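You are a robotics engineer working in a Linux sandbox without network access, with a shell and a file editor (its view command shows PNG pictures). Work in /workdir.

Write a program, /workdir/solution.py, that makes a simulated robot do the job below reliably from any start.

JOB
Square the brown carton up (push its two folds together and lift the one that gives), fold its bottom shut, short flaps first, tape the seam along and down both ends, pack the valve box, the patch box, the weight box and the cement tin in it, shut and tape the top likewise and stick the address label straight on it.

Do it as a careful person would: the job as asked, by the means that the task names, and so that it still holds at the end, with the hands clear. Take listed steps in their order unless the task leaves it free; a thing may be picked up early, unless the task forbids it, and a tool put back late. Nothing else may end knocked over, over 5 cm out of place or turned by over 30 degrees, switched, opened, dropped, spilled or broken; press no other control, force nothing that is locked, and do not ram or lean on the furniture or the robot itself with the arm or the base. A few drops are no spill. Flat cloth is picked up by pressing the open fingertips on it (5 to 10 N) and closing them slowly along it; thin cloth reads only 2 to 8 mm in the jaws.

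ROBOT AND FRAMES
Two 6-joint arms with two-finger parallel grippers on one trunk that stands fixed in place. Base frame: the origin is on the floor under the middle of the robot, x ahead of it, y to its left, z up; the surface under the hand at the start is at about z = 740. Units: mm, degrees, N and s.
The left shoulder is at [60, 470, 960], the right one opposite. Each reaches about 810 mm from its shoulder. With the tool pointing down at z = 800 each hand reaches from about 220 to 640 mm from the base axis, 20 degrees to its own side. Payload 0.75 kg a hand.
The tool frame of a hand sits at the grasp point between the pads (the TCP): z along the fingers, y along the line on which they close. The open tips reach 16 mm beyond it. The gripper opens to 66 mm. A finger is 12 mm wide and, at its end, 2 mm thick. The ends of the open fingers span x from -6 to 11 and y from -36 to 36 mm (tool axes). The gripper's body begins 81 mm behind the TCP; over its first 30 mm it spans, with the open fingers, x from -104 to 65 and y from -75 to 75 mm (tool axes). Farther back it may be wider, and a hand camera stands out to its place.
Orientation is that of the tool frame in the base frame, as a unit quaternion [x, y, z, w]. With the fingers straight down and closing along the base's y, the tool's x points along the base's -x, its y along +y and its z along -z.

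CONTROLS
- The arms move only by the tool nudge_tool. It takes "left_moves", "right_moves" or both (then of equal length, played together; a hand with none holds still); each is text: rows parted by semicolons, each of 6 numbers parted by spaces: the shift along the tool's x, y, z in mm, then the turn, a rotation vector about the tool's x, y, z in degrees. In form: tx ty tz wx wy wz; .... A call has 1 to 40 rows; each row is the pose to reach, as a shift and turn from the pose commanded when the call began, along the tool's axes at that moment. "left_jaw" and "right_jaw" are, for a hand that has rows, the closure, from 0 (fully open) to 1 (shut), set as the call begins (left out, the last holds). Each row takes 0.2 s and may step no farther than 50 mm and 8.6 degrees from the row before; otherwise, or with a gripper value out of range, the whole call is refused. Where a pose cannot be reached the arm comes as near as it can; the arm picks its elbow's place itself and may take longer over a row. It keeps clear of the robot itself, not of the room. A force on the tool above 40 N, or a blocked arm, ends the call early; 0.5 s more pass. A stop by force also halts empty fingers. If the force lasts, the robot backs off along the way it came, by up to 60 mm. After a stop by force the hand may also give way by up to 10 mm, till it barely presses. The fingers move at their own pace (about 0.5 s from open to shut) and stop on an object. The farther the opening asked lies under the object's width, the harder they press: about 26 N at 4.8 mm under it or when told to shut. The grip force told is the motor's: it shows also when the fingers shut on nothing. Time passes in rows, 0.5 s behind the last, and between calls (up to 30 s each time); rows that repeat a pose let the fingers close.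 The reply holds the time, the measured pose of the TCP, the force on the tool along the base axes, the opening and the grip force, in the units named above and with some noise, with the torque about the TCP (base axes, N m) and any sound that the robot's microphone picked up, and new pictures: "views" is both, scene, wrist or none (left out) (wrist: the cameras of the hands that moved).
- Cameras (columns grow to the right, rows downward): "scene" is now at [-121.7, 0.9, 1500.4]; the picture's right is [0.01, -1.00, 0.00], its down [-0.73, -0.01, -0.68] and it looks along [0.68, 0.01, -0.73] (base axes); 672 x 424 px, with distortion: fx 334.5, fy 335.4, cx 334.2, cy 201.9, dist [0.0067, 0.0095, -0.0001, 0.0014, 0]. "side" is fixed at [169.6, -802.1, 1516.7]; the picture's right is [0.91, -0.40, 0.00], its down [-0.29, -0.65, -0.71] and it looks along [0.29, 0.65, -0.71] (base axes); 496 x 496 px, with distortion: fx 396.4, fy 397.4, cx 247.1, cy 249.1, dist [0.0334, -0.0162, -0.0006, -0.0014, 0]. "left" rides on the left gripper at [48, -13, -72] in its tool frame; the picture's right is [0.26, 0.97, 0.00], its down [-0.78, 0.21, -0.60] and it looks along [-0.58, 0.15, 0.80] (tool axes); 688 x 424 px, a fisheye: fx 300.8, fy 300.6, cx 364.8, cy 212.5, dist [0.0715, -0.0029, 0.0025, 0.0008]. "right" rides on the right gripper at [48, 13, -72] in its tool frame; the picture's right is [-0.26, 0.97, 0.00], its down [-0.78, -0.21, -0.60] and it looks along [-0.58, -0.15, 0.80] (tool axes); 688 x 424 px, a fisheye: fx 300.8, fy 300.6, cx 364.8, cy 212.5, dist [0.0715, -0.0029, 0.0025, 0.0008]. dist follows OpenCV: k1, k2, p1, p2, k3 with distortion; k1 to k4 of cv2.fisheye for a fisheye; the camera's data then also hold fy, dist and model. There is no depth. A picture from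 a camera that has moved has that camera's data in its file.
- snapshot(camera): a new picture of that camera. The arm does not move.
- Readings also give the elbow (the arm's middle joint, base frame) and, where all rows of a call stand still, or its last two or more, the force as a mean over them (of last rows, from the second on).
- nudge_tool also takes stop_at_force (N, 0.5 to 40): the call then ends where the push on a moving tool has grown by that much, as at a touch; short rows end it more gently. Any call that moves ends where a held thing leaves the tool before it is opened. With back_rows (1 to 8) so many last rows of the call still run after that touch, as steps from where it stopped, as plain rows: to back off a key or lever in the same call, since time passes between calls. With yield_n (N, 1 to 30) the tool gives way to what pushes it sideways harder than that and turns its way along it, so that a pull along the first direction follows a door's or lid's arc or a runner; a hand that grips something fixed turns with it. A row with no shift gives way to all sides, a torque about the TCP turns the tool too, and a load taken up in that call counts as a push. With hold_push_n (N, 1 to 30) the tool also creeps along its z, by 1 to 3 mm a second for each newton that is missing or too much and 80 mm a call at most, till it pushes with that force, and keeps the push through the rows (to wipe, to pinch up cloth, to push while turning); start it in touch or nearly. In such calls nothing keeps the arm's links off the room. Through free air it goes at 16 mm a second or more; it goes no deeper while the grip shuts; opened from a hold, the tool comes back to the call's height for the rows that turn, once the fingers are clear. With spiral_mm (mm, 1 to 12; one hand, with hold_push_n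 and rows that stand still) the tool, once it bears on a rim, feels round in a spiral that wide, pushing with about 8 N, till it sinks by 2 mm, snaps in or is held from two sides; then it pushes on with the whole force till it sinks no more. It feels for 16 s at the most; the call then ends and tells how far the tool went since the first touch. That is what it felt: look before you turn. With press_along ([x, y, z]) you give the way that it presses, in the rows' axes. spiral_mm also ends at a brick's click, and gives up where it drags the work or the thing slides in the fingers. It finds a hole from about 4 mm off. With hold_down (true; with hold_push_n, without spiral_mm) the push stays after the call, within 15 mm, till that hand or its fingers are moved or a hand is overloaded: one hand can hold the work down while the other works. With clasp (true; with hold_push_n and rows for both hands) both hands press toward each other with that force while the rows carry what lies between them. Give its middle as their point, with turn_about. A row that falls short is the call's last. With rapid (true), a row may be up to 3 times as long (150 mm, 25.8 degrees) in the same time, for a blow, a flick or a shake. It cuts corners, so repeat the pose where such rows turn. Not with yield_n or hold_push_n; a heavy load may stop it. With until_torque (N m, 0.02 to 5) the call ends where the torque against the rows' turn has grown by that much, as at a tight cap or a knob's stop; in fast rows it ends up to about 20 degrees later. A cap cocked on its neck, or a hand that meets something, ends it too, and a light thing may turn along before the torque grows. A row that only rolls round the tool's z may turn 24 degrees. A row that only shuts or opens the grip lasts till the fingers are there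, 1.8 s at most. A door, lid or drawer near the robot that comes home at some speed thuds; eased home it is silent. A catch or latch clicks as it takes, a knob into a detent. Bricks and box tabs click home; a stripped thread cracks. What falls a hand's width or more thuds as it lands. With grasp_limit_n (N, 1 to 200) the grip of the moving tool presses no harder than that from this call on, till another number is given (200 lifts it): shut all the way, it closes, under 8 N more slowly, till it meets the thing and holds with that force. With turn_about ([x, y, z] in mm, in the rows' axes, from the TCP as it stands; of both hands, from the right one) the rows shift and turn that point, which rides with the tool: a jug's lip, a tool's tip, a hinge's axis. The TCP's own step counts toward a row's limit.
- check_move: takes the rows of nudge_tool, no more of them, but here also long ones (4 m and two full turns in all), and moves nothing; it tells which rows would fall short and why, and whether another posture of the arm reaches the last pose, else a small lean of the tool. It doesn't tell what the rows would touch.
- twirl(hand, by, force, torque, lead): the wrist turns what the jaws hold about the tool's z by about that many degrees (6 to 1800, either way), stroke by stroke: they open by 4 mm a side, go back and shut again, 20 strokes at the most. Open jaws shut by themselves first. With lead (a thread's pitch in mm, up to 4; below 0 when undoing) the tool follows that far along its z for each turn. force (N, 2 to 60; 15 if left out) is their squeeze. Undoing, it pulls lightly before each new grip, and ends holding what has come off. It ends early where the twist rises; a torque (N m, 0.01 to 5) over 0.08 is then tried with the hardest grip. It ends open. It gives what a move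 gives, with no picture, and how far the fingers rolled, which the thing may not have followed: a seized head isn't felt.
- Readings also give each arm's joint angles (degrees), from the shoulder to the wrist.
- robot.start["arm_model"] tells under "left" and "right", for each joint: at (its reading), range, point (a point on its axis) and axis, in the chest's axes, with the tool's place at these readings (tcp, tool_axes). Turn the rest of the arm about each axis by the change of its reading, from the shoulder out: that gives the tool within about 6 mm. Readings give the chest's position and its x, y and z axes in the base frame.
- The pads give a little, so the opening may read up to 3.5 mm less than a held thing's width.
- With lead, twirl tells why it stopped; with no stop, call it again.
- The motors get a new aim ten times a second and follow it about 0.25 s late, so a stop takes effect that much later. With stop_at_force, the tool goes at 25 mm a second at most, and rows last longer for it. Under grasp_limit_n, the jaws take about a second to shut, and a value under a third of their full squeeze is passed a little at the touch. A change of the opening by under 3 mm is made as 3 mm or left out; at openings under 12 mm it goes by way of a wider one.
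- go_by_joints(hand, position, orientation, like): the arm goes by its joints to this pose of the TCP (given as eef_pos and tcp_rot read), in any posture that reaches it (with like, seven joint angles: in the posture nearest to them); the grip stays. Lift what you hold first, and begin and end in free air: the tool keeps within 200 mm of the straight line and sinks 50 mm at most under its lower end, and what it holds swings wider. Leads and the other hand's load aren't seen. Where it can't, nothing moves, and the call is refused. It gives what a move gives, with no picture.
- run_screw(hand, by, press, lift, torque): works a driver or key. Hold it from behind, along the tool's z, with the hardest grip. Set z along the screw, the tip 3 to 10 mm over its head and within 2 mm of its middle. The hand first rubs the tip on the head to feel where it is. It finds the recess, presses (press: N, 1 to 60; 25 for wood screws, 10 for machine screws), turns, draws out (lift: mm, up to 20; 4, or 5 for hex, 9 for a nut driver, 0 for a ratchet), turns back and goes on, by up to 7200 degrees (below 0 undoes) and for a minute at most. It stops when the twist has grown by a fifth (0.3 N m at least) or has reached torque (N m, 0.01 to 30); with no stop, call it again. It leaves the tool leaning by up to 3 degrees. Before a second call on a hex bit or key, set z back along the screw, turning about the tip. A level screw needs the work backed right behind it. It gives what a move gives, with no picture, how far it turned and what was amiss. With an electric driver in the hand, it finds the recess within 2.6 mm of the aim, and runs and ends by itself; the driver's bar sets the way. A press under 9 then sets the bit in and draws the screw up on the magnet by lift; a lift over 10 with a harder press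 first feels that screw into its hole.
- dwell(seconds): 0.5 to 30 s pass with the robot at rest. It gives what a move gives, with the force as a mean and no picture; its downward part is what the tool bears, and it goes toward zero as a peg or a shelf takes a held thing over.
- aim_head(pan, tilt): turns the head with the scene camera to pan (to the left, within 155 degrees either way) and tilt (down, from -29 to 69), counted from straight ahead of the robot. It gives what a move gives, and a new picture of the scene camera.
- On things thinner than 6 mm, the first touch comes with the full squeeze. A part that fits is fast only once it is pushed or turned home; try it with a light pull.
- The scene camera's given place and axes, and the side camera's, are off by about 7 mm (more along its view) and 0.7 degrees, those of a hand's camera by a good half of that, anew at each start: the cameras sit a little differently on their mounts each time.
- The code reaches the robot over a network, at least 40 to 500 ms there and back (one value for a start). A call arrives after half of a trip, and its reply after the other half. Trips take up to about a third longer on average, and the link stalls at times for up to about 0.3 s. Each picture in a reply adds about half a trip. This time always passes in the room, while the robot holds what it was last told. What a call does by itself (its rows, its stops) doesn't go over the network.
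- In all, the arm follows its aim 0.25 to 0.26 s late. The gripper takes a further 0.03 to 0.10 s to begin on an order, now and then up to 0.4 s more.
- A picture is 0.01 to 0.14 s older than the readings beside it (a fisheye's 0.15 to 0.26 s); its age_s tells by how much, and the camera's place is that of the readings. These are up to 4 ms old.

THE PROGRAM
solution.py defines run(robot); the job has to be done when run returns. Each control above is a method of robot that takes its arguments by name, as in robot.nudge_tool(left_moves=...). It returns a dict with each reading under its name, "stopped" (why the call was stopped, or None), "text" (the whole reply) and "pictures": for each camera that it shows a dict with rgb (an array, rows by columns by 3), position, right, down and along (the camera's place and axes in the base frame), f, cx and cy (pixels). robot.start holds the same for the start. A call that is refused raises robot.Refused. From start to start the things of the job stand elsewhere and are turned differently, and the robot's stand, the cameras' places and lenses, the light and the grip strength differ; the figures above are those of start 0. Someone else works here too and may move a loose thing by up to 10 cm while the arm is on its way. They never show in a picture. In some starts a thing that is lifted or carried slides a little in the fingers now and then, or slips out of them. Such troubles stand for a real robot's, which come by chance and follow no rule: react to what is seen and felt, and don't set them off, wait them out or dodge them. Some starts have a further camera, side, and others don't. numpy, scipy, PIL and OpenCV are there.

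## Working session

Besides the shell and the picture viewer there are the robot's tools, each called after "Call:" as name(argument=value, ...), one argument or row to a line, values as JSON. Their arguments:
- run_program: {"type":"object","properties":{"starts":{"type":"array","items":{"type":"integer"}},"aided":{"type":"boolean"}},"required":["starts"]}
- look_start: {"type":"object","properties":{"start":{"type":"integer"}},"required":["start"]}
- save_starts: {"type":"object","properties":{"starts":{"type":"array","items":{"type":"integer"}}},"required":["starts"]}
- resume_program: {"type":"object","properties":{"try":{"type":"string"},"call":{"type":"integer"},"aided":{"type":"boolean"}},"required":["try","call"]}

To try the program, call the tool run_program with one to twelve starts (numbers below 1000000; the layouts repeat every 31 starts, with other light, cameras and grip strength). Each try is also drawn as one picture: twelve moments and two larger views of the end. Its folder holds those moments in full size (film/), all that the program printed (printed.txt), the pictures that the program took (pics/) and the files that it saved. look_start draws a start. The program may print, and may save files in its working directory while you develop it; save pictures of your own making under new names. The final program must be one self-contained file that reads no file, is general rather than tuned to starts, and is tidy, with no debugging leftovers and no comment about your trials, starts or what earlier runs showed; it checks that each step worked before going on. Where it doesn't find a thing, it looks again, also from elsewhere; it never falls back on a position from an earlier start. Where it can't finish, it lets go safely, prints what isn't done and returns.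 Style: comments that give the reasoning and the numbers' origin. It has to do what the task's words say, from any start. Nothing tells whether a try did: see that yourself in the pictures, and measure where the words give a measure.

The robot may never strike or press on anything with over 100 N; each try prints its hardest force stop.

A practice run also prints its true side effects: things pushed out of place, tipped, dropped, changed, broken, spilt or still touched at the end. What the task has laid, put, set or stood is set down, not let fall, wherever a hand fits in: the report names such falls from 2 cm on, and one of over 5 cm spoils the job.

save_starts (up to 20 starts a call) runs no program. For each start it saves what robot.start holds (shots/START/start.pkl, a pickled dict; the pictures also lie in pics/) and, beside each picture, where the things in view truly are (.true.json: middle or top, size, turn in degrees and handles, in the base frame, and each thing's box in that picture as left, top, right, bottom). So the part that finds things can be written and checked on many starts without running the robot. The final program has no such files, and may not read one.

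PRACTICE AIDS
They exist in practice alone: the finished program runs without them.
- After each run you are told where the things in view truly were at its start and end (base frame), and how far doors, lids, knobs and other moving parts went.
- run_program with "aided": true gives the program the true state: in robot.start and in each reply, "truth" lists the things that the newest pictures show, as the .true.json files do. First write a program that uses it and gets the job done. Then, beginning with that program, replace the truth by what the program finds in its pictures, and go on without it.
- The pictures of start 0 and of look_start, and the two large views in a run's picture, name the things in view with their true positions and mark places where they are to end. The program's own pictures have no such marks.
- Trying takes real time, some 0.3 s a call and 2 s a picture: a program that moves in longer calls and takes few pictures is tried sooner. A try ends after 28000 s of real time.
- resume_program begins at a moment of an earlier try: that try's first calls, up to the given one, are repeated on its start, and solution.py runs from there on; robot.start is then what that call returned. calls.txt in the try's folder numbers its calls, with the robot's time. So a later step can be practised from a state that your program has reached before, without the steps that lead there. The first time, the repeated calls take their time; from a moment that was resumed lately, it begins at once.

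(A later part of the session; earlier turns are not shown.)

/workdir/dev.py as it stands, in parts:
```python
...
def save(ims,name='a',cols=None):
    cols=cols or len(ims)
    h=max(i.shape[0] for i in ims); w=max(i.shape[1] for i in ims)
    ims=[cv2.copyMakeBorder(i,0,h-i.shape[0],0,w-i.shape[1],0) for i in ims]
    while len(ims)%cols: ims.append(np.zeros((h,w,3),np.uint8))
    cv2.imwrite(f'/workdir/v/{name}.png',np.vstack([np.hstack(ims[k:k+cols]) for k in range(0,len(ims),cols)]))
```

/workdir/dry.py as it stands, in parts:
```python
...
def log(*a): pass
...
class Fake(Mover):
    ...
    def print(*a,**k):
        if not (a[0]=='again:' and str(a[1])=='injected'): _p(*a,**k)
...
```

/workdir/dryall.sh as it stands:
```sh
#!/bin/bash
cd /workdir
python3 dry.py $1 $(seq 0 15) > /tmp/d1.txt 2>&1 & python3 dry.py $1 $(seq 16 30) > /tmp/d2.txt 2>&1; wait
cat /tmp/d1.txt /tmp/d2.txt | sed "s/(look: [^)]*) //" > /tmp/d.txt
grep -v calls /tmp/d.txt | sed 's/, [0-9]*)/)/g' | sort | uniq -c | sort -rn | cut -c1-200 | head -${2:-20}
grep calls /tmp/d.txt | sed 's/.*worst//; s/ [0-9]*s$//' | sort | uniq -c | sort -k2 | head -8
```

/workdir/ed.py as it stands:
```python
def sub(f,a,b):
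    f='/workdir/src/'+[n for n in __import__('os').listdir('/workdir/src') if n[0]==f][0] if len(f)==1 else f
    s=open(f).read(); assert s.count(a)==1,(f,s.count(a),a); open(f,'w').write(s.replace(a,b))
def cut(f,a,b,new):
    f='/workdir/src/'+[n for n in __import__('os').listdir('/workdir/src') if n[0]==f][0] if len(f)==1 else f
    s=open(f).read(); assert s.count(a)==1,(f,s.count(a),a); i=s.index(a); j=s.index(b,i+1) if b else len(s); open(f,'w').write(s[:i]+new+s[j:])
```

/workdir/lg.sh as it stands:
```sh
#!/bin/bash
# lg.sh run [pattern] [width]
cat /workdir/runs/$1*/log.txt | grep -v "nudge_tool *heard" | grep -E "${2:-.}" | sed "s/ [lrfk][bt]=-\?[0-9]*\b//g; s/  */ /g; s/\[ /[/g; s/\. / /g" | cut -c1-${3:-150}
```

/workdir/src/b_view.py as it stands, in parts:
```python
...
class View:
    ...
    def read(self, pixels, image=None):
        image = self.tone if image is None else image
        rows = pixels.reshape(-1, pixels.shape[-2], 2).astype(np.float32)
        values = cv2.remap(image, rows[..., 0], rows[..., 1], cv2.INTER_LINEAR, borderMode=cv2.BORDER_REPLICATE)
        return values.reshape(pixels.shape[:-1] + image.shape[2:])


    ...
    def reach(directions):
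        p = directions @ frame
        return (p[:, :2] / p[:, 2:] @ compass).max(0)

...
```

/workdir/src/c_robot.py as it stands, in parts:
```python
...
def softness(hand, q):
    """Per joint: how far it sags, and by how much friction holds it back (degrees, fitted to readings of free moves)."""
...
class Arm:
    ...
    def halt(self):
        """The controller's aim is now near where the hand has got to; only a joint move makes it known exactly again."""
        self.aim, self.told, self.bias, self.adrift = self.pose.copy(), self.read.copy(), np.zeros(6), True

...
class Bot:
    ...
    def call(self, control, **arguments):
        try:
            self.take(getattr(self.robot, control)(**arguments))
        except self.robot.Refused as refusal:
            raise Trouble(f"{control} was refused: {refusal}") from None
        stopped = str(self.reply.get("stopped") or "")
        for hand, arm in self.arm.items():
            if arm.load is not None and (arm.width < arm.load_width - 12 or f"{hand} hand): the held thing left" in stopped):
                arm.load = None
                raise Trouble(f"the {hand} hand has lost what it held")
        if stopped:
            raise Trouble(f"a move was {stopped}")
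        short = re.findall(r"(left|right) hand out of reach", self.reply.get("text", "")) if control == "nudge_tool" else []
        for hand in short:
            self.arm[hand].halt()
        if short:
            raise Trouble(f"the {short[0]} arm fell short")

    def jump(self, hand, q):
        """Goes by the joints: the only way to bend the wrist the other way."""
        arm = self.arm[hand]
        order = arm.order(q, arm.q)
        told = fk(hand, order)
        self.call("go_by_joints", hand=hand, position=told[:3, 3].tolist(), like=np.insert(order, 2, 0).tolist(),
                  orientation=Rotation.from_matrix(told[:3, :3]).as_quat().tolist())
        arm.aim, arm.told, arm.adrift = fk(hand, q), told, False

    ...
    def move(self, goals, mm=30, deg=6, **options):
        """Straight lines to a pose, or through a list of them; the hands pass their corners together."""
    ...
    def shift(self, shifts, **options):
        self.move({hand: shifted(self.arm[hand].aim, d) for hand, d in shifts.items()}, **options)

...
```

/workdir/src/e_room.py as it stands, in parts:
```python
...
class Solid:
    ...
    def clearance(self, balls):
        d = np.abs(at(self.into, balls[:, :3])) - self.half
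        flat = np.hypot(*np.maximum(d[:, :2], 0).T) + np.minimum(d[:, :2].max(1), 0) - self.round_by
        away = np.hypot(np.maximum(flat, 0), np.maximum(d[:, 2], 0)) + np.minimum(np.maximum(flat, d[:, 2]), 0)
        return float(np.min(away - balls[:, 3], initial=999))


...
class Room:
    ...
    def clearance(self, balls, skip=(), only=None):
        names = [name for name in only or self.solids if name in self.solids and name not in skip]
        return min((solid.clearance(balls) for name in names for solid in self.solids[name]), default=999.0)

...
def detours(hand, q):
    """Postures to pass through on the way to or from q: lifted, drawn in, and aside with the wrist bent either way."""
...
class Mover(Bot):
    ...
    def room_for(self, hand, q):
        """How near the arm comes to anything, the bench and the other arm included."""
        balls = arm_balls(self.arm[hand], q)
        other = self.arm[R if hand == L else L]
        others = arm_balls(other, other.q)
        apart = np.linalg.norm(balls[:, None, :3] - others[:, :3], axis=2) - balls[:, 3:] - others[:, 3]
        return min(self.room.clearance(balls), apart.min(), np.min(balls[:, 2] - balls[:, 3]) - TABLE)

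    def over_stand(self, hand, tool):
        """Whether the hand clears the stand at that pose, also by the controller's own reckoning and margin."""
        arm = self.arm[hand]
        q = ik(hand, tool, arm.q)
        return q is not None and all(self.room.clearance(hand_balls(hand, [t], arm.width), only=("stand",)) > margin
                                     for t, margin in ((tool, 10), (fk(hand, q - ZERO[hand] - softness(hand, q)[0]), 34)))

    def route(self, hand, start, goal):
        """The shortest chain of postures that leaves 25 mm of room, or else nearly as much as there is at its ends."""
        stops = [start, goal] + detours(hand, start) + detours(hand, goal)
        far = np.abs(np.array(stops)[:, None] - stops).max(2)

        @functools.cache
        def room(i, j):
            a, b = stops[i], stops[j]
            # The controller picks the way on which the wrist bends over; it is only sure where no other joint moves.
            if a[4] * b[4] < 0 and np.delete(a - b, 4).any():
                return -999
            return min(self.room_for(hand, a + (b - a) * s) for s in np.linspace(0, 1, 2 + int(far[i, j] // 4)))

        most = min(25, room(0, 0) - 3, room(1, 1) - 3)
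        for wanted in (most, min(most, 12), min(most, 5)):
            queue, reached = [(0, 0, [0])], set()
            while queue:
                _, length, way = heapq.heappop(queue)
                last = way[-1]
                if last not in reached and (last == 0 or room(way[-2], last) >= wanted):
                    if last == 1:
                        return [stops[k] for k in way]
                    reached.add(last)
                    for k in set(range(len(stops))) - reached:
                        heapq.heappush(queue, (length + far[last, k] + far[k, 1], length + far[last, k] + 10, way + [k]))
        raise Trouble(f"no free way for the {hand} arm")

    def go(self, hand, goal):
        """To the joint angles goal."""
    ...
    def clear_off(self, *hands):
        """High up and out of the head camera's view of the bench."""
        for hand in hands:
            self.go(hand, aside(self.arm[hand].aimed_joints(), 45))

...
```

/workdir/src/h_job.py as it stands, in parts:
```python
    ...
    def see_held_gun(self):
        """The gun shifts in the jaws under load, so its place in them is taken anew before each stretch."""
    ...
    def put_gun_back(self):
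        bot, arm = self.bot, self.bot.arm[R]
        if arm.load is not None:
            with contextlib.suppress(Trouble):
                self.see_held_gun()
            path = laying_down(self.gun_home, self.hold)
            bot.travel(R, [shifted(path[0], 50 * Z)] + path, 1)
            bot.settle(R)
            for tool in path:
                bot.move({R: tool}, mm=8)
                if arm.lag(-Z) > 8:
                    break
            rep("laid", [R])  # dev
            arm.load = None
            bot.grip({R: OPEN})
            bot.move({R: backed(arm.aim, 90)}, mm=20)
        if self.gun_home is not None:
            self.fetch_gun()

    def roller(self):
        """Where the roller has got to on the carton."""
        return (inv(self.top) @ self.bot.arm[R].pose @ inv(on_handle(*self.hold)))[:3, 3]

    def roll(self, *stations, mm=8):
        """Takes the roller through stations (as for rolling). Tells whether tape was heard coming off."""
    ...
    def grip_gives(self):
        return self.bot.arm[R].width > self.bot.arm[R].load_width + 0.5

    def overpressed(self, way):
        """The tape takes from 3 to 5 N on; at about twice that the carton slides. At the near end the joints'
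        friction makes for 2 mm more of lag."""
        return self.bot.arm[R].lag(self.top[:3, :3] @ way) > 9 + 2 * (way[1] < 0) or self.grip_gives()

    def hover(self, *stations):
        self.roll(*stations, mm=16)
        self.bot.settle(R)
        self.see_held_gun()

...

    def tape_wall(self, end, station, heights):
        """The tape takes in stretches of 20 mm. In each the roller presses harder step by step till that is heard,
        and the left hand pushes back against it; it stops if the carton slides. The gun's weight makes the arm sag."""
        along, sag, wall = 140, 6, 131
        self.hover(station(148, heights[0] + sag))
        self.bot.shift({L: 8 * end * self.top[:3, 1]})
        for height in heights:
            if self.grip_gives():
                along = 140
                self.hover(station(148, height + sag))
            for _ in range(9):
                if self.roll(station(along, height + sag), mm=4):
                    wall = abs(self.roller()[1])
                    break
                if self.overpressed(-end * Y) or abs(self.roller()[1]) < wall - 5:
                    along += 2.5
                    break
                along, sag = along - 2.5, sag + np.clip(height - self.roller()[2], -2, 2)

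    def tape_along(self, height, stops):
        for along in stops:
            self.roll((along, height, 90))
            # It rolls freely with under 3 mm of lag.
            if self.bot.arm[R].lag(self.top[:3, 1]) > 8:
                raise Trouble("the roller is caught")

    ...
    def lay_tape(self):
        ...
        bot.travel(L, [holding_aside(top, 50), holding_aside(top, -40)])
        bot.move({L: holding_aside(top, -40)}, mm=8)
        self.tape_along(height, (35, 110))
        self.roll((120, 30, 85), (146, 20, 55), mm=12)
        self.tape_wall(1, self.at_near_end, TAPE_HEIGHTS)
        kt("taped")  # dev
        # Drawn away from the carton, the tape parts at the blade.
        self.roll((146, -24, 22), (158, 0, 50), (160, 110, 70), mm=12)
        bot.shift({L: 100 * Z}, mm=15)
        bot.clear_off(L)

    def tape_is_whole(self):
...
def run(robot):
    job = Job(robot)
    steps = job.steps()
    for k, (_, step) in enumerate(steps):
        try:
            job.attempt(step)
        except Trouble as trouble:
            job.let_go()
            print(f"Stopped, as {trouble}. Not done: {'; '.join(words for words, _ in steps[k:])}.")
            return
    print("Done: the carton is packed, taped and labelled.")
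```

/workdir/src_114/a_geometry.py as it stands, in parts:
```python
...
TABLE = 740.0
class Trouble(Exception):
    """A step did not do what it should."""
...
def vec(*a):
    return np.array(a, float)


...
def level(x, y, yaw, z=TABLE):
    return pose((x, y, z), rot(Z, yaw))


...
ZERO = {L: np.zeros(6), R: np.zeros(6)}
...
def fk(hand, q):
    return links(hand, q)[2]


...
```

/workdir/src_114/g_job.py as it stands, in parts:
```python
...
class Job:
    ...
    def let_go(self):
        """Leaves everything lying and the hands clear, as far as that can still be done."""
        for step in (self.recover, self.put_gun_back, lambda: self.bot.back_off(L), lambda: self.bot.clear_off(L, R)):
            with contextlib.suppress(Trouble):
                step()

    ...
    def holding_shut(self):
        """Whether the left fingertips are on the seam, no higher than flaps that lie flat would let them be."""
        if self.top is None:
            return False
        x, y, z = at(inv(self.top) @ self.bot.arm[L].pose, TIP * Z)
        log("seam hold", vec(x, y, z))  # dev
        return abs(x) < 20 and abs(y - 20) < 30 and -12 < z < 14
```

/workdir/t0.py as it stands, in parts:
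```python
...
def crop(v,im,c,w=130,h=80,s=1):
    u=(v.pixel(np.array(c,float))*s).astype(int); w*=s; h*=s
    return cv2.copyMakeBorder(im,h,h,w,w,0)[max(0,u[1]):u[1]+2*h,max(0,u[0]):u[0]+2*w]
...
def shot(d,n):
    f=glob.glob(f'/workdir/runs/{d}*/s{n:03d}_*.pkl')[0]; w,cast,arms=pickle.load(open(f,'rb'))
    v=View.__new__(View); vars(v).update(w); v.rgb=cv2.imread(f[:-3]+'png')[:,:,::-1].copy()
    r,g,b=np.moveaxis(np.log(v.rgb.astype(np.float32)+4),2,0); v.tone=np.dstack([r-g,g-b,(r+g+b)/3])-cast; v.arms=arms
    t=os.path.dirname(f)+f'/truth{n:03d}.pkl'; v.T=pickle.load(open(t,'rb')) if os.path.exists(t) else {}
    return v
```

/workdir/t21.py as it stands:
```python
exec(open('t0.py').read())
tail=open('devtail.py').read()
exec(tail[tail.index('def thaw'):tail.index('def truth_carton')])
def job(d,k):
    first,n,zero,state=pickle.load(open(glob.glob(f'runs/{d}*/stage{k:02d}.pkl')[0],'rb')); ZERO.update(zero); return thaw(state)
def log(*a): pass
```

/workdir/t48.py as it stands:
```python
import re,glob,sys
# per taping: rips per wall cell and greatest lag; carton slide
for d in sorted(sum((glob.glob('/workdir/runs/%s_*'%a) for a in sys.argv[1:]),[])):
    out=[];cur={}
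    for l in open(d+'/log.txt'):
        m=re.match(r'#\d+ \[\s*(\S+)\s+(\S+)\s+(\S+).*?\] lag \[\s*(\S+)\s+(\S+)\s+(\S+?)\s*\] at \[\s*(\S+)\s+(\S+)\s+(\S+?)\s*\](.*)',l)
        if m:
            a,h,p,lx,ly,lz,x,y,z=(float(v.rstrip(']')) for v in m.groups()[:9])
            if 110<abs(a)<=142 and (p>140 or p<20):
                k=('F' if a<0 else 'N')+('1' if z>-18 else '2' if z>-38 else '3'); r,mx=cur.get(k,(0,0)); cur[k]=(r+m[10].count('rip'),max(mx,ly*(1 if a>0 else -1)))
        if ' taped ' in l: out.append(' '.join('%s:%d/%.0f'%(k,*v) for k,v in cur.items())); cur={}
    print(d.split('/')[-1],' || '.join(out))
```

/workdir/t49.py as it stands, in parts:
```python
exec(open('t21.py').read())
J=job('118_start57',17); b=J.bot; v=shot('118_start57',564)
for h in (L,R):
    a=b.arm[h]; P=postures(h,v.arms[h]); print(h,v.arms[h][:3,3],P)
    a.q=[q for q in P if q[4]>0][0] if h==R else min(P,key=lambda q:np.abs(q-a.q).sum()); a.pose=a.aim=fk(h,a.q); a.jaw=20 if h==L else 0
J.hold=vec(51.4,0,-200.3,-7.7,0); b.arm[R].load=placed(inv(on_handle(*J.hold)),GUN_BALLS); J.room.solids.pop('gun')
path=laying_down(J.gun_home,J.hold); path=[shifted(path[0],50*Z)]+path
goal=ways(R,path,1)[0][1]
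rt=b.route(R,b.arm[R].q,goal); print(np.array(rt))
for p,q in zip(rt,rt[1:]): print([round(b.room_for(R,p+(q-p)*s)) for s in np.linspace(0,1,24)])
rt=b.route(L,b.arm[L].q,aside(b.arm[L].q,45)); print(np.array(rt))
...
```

```bash
cd /workdir; grep -n "room_for" src/*.py dry.py mock.py | cut -c1-140; python3 - <<'E'
from ed import *
sub('e','''        """How near the arm comes to anything, the bench and the other arm included."""''','''        """How near the arm comes to each thing, the other arm and the bench included."""''')
sub('e','''        return min(self.room.clearance(balls), apart.min(), np.min(balls[:, 2] - balls[:, 3]) - TABLE)''',
'''        things = [self.room.clearance(balls, only=[name]) for name in self.room.solids]
        return vec(*things, apart.min(), np.min(balls[:, 2] - balls[:, 3]) - TABLE)''')
cut('e','''        """The shortest chain of postures that leaves 25 mm''','''            queue, reached = ''','''        """The shortest chain of postures that leaves 25 mm of room, or else as much as can be had. A thing that is
        close at one of its ends may be nearly as close near that end."""
        stops = [start, goal] + detours(hand, start) + detours(hand, goal)
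        far = np.abs(np.array(stops)[:, None] - stops).max(2)
        at_ends = [self.room_for(hand, q) - 3 for q in (start, goal)]

        @functools.cache
        def room(i, j):
            a, b = stops[i], stops[j]
            # The controller picks the way on which the wrist bends over; it is only sure where no other joint moves.
            if a[4] * b[4] < 0 and np.delete(a - b, 4).any():
                return -999
            leg = np.linspace(a, b, 2 + int(far[i, j] // 4))
            rooms = np.array([self.room_for(hand, q) for q in leg])
            excused = np.minimum(*(at_ends[k] + 0.2 * np.abs(leg - stops[k]).max(1, keepdims=True) for k in (0, 1)))
            return rooms[rooms < excused].min(initial=999)

        for wanted in (25, 12, 5, np.min(at_ends)):
            if wanted < 5: log("tight route", hand, round(wanted))  # dev
''')
sub('e','((tool, 10), (fk(hand, q - ZERO[hand] - softness(hand, q)[0]), 34))','((tool, 10), (fk(hand, q - ZERO[hand] - softness(hand, q)[0]), 36))')
cut('c','''        short = re.findall(r"(left|right) hand out of reach"''','''    def jump(self''','''        # A row that falls short shifts the controller's aim. By a few mm, that does no harm till the next joint move.
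        for hand, words in re.findall(r"(left|right) hand out of reach(.*)", self.reply.get("text", "")) * (control == "nudge_tool"):
            self.arm[hand].adrift = True
            if max(map(float, re.findall(r"([\\d.]+) (?:mm|degrees)", words)), default=99) > 6:
                self.arm[hand].halt()
                raise Trouble(f"the {hand} arm fell short")

''')
sub('h','''        if arm.load is not None:
            with contextlib.suppress(Trouble):
                self.see_held_gun()
''','''        if arm.load is not None:
            if not self.holding_shut():
                bot.clear_off(L)
            with contextlib.suppress(Trouble):
                self.see_held_gun()
''')
sub('h','''        bot.shift({L: 100 * Z}, mm=15)
        bot.clear_off(L)
''','''        bot.shift({L: 100 * Z}, mm=15)
''')
E
grep -h "out of reach" runs/*/log.txt | grep -v PRINT | sed -E 's/^#[0-9]+ nudge_tool +//' | cut -c1-260 | awk 'length>150' | head -5; grep -n "def call" -A24 src/c_robot.py; python3 t49.py 2>&1 | head -12; sed -i 's/round(b.room_for(\([LR]\),p+(q-p)\*s))/round(b.room_for(\1,p+(q-p)*s).min())/' t49.py; python3 t49.py | tail -12; cat dry.py
```

```text
src/e_room.py:128:    def room_for(self, hand, q):
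src/e_room.py:154:            return min(self.room_for(hand, a + (b - a) * s) for s in np.linspace(0, 1, 2 + int(far[i, j] // 4)))
  #28 ['right hand out of reach, approached as far as the arm can: row 6 (row 6: joint 4 at its end (1 is at the shoulder); short by 4.0 mm and 2.0 degrees)']
  #32 ['right hand out of reach, approached as far as the arm can: row 2 (row 2: joint 4 at its end (1 is at the shoulder); short by 12.0 mm and 1.0 degrees)']
  #33 ['right hand out of reach, approached as far as the arm can: row 2 (row 2: joint 4 at its end (1 is at the shoulder); short by 12.0 mm and 1.0 degrees)']
  #34 ['right hand out of reach, approached as far as the arm can: row 2 (row 2: joint 4 at its end (1 is at the shoulder); short by 12.0 mm and 1.0 degrees)']
  #81 ['left hand out of reach, approached as far as the arm can: row 5 (row 5: joint 6 at its end (1 is at the shoulder); short by 3.0 mm and 3.0 degrees)']
167:    def call(self, control, **arguments):
168-        try:
169-            self.take(getattr(self.robot, control)(**arguments))
170-        except self.robot.Refused as refusal:
171-            raise Trouble(f"{control} was refused: {refusal}") from None
172-        stopped = str(self.reply.get("stopped") or "")
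173-        for hand, arm in self.arm.items():
174-            if arm.load is not None and (arm.width < arm.load_width - 12 or f"{hand} hand): the held thing left" in stopped):
175-                arm.load = None
176-                raise Trouble(f"the {hand} hand has lost what it held")
177-        if stopped:
178-            raise Trouble(f"a move was {stopped}")
179-        # A row that falls short shifts the controller's aim. By a few mm, that does no harm till the next joint move.
180-        for hand, words in re.findall(r"(left|right) hand out of reach(.*)", self.reply.get("text", "")) * (control == "nudge_tool"):
181-            self.arm[hand].adrift = True
182-            if max(map(float, re.findall(r"([\d.]+) (?:mm|degrees)", words)), default=99) > 6:
183-                self.arm[hand].halt()
184-                raise Trouble(f"the {hand} arm fell short")
185-
186-    def jump(self, hand, q):
187-        """Goes by the joints: the only way to bend the wrist the other way."""
188-        arm = self.arm[hand]
189-        order = arm.order(q, arm.q)
190-        told = fk(hand, order)
191-        self.call("go_by_joints", hand=hand, position=told[:3, 3].tolist(), like=np.insert(order, 2, 0).tolist(),
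left [ 423.1  -61.4 1058.7] [array([ 44.4,  33.4,  59.8,  52.9,  52.3, -68.3]), array([  44.4,   33.4,   59.8, -127.1,  -52.3,  111.7])]
right [ 155.1   85.3 1040.8] [array([100. ,  54.5,  36.6, -78.1, 103.8,   0.5]), array([ 100. ,   54.5,   36.6,  101.9, -103.8, -179.5])]
[[100.   54.5  36.6 -78.1 103.8   0.5]
 [100.   34.5  36.6 -78.1 103.8   0.5]
 [-16.5   3.6  78.9   7.4  87.9 142.3]
 [-14.2  17.8  90.2   7.9  62.4 141.2]]
Traceback (most recent call last):
  File "/workdir/t49.py", line 10, in <module>
    for p,q in zip(rt,rt[1:]): print([round(b.room_for(R,p+(q-p)*s)) for s in np.linspace(0,1,24)])
                                      ~~~~~^^^^^^^^^^^^^^^^^^^^^^^^^
TypeError: type numpy.ndarray doesn't define __round__ method
left [ 423.1  -61.4 1058.7] [array([ 44.4,  33.4,  59.8,  52.9,  52.3, -68.3]), array([  44.4,   33.4,   59.8, -127.1,  -52.3,  111.7])]
right [ 155.1   85.3 1040.8] [array([100. ,  54.5,  36.6, -78.1, 103.8,   0.5]), array([ 100. ,   54.5,   36.6,  101.9, -103.8, -179.5])]
[[100.   54.5  36.6 -78.1 103.8   0.5]
 [100.   34.5  36.6 -78.1 103.8   0.5]
 [-16.5   3.6  78.9   7.4  87.9 142.3]
 [-14.2  17.8  90.2   7.9  62.4 141.2]]
[92, 91, 89, 88, 87, 86, 86, 85, 84, 84, 84, 83, 82, 81, 81, 81, 81, 82, 82, 83, 84, 86, 87, 89]
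[89, 68, 51, 43, 36, 34, 29, 31, 41, 56, 64, 59, 56, 55, 56, 62, 77, 72, 57, 44, 34, 27, 24, 25]
[25, 21, 18, 14, 10, 7, 3, 0, -3, -6, -9, -11, -14, -17, -19, -21, -23, -25, -27, -29, -31, -32, -33, -35]
[[ 44.4  33.4  59.8  52.9  52.3 -68.3]
 [ 10.  -15.   95.   52.9  45.  -68.3]]
[92, 103, 114, 126, 138, 150, 162, 162, 163, 165, 167, 168, 168, 168, 170, 172, 176, 180, 184, 189, 195, 201, 207, 214]
# whole job, kinematics only, with stubbed eyes: python3 dry.py [faults=N] layouts...
exec(open('t0.py').read())
import traceback,random
class Spy: T={}; n=0
def log(*a): pass
def carton_words(): return ''
def rep(*a): pass
def kt(*a): pass
real=dict(locate=locate,fit_edges=fit_edges,find_good=find_good,find_gun=find_gun,find_label=find_label,find_fallen_gun=find_fallen_gun,tape_marks=tape_marks)
def caller(*names): return next((f.name for f in traceback.extract_stack()[::-1] if f.name in names),None)
class Fake(Mover):
    def __init__(s,v,faults):
        s.arm={h:Arm(h) for h in(L,R)}; s.room=Room(); s.v=v; s.heard=[]; s.errors=0; s.n=0; s.faults=faults; s.reply={}; s.worst=(99,)
        for h,a in s.arm.items(): a.q=vec(10,-15,95,0,45,0); a.pose=a.aim=a.told=a.read=fk(h,a.q); a.force=np.zeros(3); a.width=66
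    def survey(s): pass
    def see(s,camera='scene'): return s.v
    def jump(s,h,q): a=s.arm[h]; a.q=q; a.pose=a.aim=a.told=fk(h,q)
    def send(s,paths,*x,**k):
        for h,p in paths.items():
            a=s.arm[h]; qs=follow(h,p,a.q)
            if qs:
                m=min(min(slack_of_posture(h,q) for q in qs),s.room.clearance(hand_balls(h,p,a.jaw),only=('stand',))+3)
                s.worst=min(s.worst,(round(m),h,[f.name for f in traceback.extract_stack() if f.filename=='src'][1:3])); a.next=qs[-1]
        Mover.send(s,paths,*x,**k)
    def call(s,control,**k):
        s.n+=1
        for h,a in s.arm.items():
            a.q=getattr(a,'next',a.q) if h+'_moves' in k else a.q; a.pose=a.aim
            if caller('hold_shut','lay_tape','fold_long') and h==L and J.top is not None and -60<at(inv(J.top)@a.aim,TIP*Z)[2]<0 and a.aim[2,2]<-.4:
                a.pose=shifted(a.aim,-at(inv(J.top)@a.aim,TIP*Z)[2]*Z)
            if h+'_jaw' in k: a.width=a.jaw or {'take':45,'take_gun':22,'fetch_gun':22,'see_held_gun':22}.get(caller('take','take_gun','fetch_gun','see_held_gun'),3)
        if s.n in s.faults:
            for a in s.arm.values():
                if random.random()<.6 and a.load is not None and a.load_width>5: a.load=None; W['fallen']=a.hand==R
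            raise Trouble('injected')
Arm.lag=lambda s,way: 0 if caller('tape_along') or caller('pack','clasp')=='pack' and random.random()<.9 else random.uniform(0,30)
def looks_shut(v,t): return bool(caller('tape_is_whole','stick_label','check_label') or caller('see_roll','turn_over') and not W.get('up') or caller('hold_for_taping') and not caller('fold_long') and random.random()<.5)
def dry(n,nf):
    global J,W
    globals().update(real); W={}
    v=load(f'shots/{n}/pics/000_scene'); J=Job.__new__(Job); M=Mover; globals()['Mover']=lambda r:Fake(v,set(random.sample(range(5,520),nf))); J.__init__(None); globals()['Mover']=M
    old=pickle.load(open(f'/tmp/job{n}.pkl','rb'))
    def look():
        J.flat,J.label,J.gun,J.room.solids,J.room.front,J.room.left=old.flat,old.label,old.gun,old.room.solids,old.room.front,old.room.left
        for k,f in old.goods.items(): J.note_good(Good(k,SIZES[k],f))
        def loc(view,model,guesses,*a):
            g=np.array(guesses[-2 if len(guesses)==4 and len(guesses[0])==4 else 0],float); sup=.6
            if caller('see_roll') and len(g)==8 and g[4]==0 and W.get('up'): sup=.8
            return g,sup+(.1 if caller('fit_standing') and caller('stands') and W.get('stood') else 0)
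        def good(view,name,*a):
            g=J.goods[name]; return [(1,g.moved(at_level(J.top,0)) if W.get(name) else g)]
        def gun(view): return None if W.get('fallen') else J.gun_home if J.gun_home is not None else J.gun
        def fallen(view): W['fallen']=False; return level(400,-650,30,769)@pose(r=rot(X,180))@pose((141.5,-50.5,0))
        globals().update(locate=loc,fit_edges=lambda v,m,x,*a:(np.array((49,-1,-195,-10) if caller('see_held_gun') else (0,0,0,12) if caller('see_held_label') else x,float),.8),find_good=good,find_gun=gun,find_fallen_gun=fallen,
            find_label=lambda v,h,*a:old.label if h==FEEDER_TOP else label_place(J.top),tape_marks=lambda v,t,s:np.ones(len(s)))
    def after(name,f):
        m=getattr(J,name); setattr(J,name,lambda *a,**k:(f(*a,**k) if name=='release' else None,m(*a,**k),f(*a,**k) if name!='release' else None)[1])
    after('tip_up',lambda:W.update(stood=1)); after('clasp',lambda h,*a:W.update(up=W.get('up') or h is turning)); after('release',lambda:W.update({J.carried[0].name:caller('set_down') is None}))
    if nf==0:
        try: J.look_round()
        except Trouble as e: print('(look:',e,')',end=' ')
    J.look_round=look; t=time.time()
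    for w,step in J.steps():
        try: J.attempt(step)
        except Trouble as e: print(n,'FAILED',w,e); J.let_go(); break
    print(n,'calls',J.bot.n,'worst',J.bot.worst,'%.0fs'%(time.time()-t))
nf=next((int(a[7:]) for a in sys.argv[1:] if a.startswith('faults=')),0)
if nf:
    _p=print
    def print(*a,**k):
        if not (a[0]=='again:' and str(a[1])=='injected'): _p(*a,**k)
for n in [int(a) for a in sys.argv[1:] if a.isdigit()]: dry(n,nf)
```

```bash
cd /workdir; grep -rh "out of reach, app" runs/*/log.txt runs/*/printed.txt | grep -E "rows|row [0-9]+,|to [0-9]" | sed -E 's/.*(left|right) hand out of reach, approached as far as the arm can//' | cut -c1-200 | sort -u | head -12; ./lg.sh 118_start54 "tape|far end|standing" 220 | sed -n 1,30p | grep -B4 -A3 "gap"; python3 t48.py 118_start54 | cut -c1-250
```

```text
#279 === done 7 tape the bottom cpu 8 t 512.3
#297 standing [382.4 -182.2 43.2 -3 78.1 86.7 89.2 81.8] 0.49 K [377.1 -179.5 876 ] yaw 43.2 l_z 0.00 h_z -1.00 th 88
#301 far end [-0.2 9.7 -0.8 1.4] 0.30
#301 tape [[13 14 17 19 18 21 20 19 20 19 19 20 106 99 0 0.]
#301 PRINT tape has a gap
#308 standing [382.6 -182.4 43.2 -3.1 77.7 85.4 89.9 82.4] 0.50 K [377 -179.8 876.1] yaw 43.1 l_z -0.00 h_z -1.00 th 88
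#316 far end [-0.5 11.5 -0.4 2.1] 0.33
#378 taped K [377.1 -179.6 876.3] yaw 43.2 l_z -0.00 h_z -1.00 th 88
```

```bash
cd /workdir; grep -A1 "^#301 tape" runs/118_start54/log.txt | cut -c1-200;  ./lg.sh 118_start54 . 130 | sed -n '/#23[0-9] held/,/#279/p' | head -42 | cut -c1-110; grep -rh "out of reach, app" runs/*/log.txt runs/*/printed.txt | sed -E 's/.*(left|right) hand out of reach, approached as far as the arm can//; s/[0-9.]+/N/g' | cut -c1-160 | sort | uniq -c | sort -rn | head -8; cat > t49.py <<'E'
exec(open('t21.py').read())
J=job('118_start54',8); ims=[]
for n in (297,301):
    v=shot('118_start54',n); top=level(377.1,-179.5,43.2,J.top[2,3]); s=2 if n==297 else 1
    ims.append(cv2.resize(crop(v,v.rgb[:,:,::-1].copy(),top[:3,3],80,60),None,fx=3.5,fy=3.5) if n==297 else v.rgb[:,:,::-1].copy())
save(ims)
E
python3 t49.py
```

```text
#301 tape [[ 13.  14.  17.  19.  18.  21.  20.  19.  20.  19.  19.  20. 106.  99.   0.   0.]
 [  1.   6.  19.  31.  40.  49.  52.   0.  61.   0.  53.  51.   0.   0.   1. 120.]]
#231 held [46.6 -0.1 -196.1 -14.2 -0.3] 0.75 w 21.8 roller [-2.3 -200.7 11.7]
#232 [-148 -38 153.] lag [-2.5 -0 -6.4] at [-3.6 -149.1 -48 ] 21.8
#235 held [46.2 0.3 -197.2 -14.3 -0.5] 0.85 w 21.8 roller [-1.8 -147.4 -43.5]
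#237 [-140 -38 153.] lag [0.1 0.3 -9.9] at [-0.6 -139.5 -47.6] 21.8
#238 [-137.5 -36 153 ] lag [-0.5 -1.2 -8.2] at [-0.3 -139.1 -45.5] 21.8
#239 [-135 -34.5 153 ] lag [-1.1 -2.9 -7 ] at [-0.4 -138.7 -43.9] 21.8
#240 [-132.5 -34.6 153 ] lag [-1.4 -4.7 -5.7] at [0.4 -138.2 -43.3] 21.8 rip
#241 [-132.5 -18.6 153 ] lag [-1.6 -3 -8.8] at [-1.4 -136 -29.1] 22.1
#242 [-130 -17.5 153 ] lag [-1.8 -3.6 -7.4] at [-2 -134.4 -27.3] 22.1 rip
#243 [-130 1.5 153 ] lag [-1.8 -2.4 -9.9] at [-2.7 -132.9 -10.4] 22.1
#244 [-127.5 2.9 153 ] lag [-2.1 -3.1 -8 ] at [-1.9 -131.6 -8.1] 22.4
#245 [-113 35 90.] lag [0.7 -1.4 -9.8] at [-3.5 -112 26 ] 22.1
#245 settle right 9.913009520903195
#248 held [46.3 0 -197.4 -14.5 -3.6] 0.85 w 22.1 roller [-2.7 -119.6 30.9]
#249 [-113 14 90.] lag [-0.2 2.7 -0.8] at [-0.5 -109.5 13.4] 21.8
#250 [-113 12 90.] lag [-0.5 3.8 0.9] at [-0 -107.5 13.1] 21.8
#251 [-113 10 90.] lag [-0.8 3.8 3.2] at [-0.1 -108.1 13.3] 21.8
#252 [-113 8 90.] lag [-0.2 3.6 5.1] at [1.1 -109.2 13.1] 21.8 snap rip
#253 [-113 4 90.] lag [-1.3 2.8 8.5] at [1.8 -110.1 12.3] 21.8
#254 [-95 4 90.] lag [-2 1.2 7.9] at [0.8 -94.7 11.5] 21.8 rip
#255 [-35 4 90.] lag [-1.5 0.6 6.6] at [1.7 -33.9 10.5] 21.8 rip rip
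#260 [35 4 90.] lag [-1.5 -0.3 5.9] at [2.1 35.8 9.8] 21.8 rip rip
#261 [110 4 90.] lag [-1.2 1.9 -3.9] at [-4 114 0.7] 21.8 rip rip
#262 [146 20 55.] lag [-1.5 1.8 -7.1] at [-4.5 149.3 12.4] 21.8
#263 [148 -3 5 11 8.] lag [-1.6 0.3 -5.6] at [-3.3 149.2 -12.5] 21.8
#266 held [43.8 0.3 -197.9 -13 -0.2] 0.82 w 21.8 roller [-7.4 151.4 -12.2]
#268 [140 -3 5 11 8.] lag [-0.7 2.3 -5.9] at [-0.4 142 -7.6] 21.8
#269 [137.5 -4.4 5 11 8 ] lag [0.4 1.1 -5.8] at [0.8 138.2 -8.4] 21.8
#270 [135 -5 5 11 8.] lag [0.9 0.7 -6.9] at [1 135.3 -10.1] 21.8
#271 [132.5 -3.9 5 11 8 ] lag [0.6 1 -6.5] at [0.8 133.2 -9.1] 21.8
#272 [130 -3.8 5 11 8 ] lag [-0.3 3.2 -5 ] at [1.7 133.3 -8.8] 21.8 rip
#273 [130 -22.8 5 11 8 ] lag [0.1 2.2 -0.6] at [1.5 132.5 -24.2] 21.8
#274 [127.5 -24.8 5 11 8 ] lag [-1.2 4.2 -2.8] at [1.3 132.1 -28.9] 22.1 rip
#275 [127.5 -40.8 5 11 8 ] lag [-1.2 4 -1.9] at [1.2 131.8 -43.4] 21.8 rip
#276 taped K [377.1 -179.5 876.4] yaw 43.2 l_z -0.00 h_z -1.00 th 88
#277 [160 110 70.] lag [1.6 2.7 -10.9] at [-3 161.1 99.8] 21.8 snap
#279 === done 7 tape the bottom cpu 8 t 512.3
     13 : row N (row N: the arm would meet the robot's body; short by N mm and N degrees)
      7 : row N (row N: joint N at its end (N is at the shoulder); short by N mm and N degrees)']
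      3 : row N (row N: the arm can't take that pose from this posture; short by N mm and N degrees)
      2 : row N (row N: joint N at its end (N is at the shoulder); short by N mm and N degrees)', 'stops so far: N, the hardest at N N']
      1 : row N (row N: the arm would meet the robot's body; short by N mm and N degrees)"]
      1 : row N (row N: the arm would meet the robot's body; short by N mm and N degrees) | heard: rip
      1 : row N (row N: the arm would meet the other arm; short by N mm and N degrees) [N, N, N] [-N, -N, -N]
```

View /workdir/v/a.png

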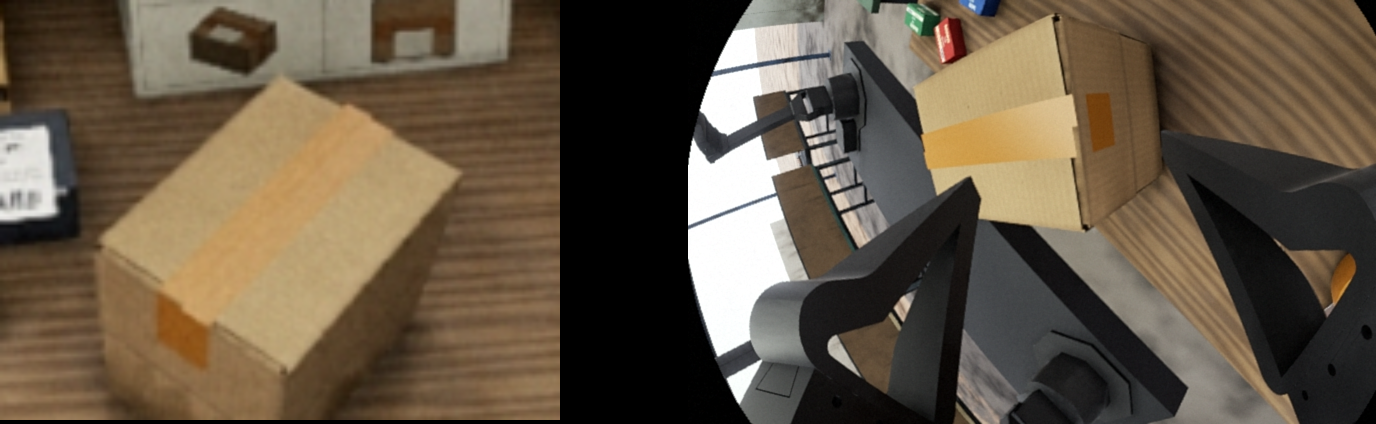

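```bash
cd /workdir; python3 - <<'E'
from ed import *
cut('h','''    def tape_wall(self, end, station, heights):''','''    def tape_along(''','''    def tape_wall(self, end, station, heights):
        """The tape takes in stretches of 20 mm. In each the roller presses harder step by step till that is heard,
        and the left hand pushes back against it; it stops if the carton slides. The gun's weight makes the arm sag.
        Where the grip gives first, the stretch gets a second go."""
        along, sag, wall, finished = 140, 6, 131, set()
        self.hover(station(148, heights[0] + sag))
        self.bot.shift({L: 8 * end * self.top[:3, 1]})
        for height in (height for height in np.repeat(heights, 2) if height not in finished):
            if self.grip_gives():
                along = 140
                self.hover(station(148, height + sag))
            for _ in range(9):
                if self.roll(station(along, height + sag), mm=4):
                    wall = abs(self.roller()[1])
                    finished.add(height)
                    break
                if self.overpressed(-end * Y) or abs(self.roller()[1]) < wall - 5:
                    along += 2.5
                    break
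                along, sag = along - 2.5, sag + np.clip(height - self.roller()[2], -2, 2)
            if not self.grip_gives():
                finished.add(height)

''')
sub('h','''        except Trouble as trouble:
            job.let_go()
            print(f"Stopped, as {trouble}. Not done''','''        except Exception as trouble:
            job.let_go()
            print(f"Stopped, as {trouble}. Not done''')
sub('g','''            with contextlib.suppress(Trouble):
                step()''','''            with contextlib.suppress(Exception):
                step()''')
E
sed -i 's/^def log(\*a): pass/def log(*a):\n    if a[0]=="tight route": print(*a[:2],[f.name for f in traceback.extract_stack() if f.filename=="src"][1:3])/' dry.py; timeout 570 ./dryall.sh 2>&1 | tail -40 | cut -c1-170; tail -3 /tmp/d1.txt
```

```text
      2 ValueError: The truth value of an array with more than one element is ambiguous. Use a.any() or a.all()
      2 Traceback (most recent call last):
      2   File "src", line 2368, in lay_tape
      2   File "src", line 2308, in tape_wall
      2   File "src", line 2285, in hover
      2   File "src", line 2270, in roll
      2   File "src", line 1610, in attempt
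      2   File "/workdir/dry.py", line 73, in <module>
      2   File "/workdir/dry.py", line 65, in dry
      2   File "/workdir/dry.py", line 6, in log
      2     try: J.attempt(step)
      2     if a[0]=="tight route": print(*a[:2],[f.name for f in traceback.extract_stack() if f.filename=="src"][1:3])
      2     for n in [int(a) for a in sys.argv[1:] if a.isdigit()]: dry(n,nf)
      2        ^^^^^^^^^^^^^^^^^^^
      2          ~~~~~~~~~^^^^^^
      2                                                             ~~~^^^^^^
    if a[0]=="tight route": print(*a[:2],[f.name for f in traceback.extract_stack() if f.filename=="src"][1:3])
       ^^^^^^^^^^^^^^^^^^^
ValueError: The truth value of an array with more than one element is ambiguous. Use a.any() or a.all()
```

```bash
cd /workdir; sed -i 's/if a\[0\]=="tight route"/if str(a[0])=="tight route"/' dry.py; timeout 570 ./dryall.sh 2>&1 | tail -40 | cut -c1-170; tail -3 /tmp/d1.txt
```

```text
      4 again: no room to square the carton up [('make_room'), ('plan')]
      1 8 FAILED make room no room to square the carton up
     28  (0, 'left', ['fold_long', 'move'])
      2  (2, 'left', ['fold_long', 'move'])
      1  (36, 'left', ['<lambda>', 'back_off'])
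(look: the label isn't seen on its feeder ) 13 calls 427 worst (2, 'left', ['fold_long', 'move']) 9s
14 calls 436 worst (0, 'left', ['fold_long', 'move']) 9s
15 calls 420 worst (0, 'left', ['fold_long', 'move']) 9s
```

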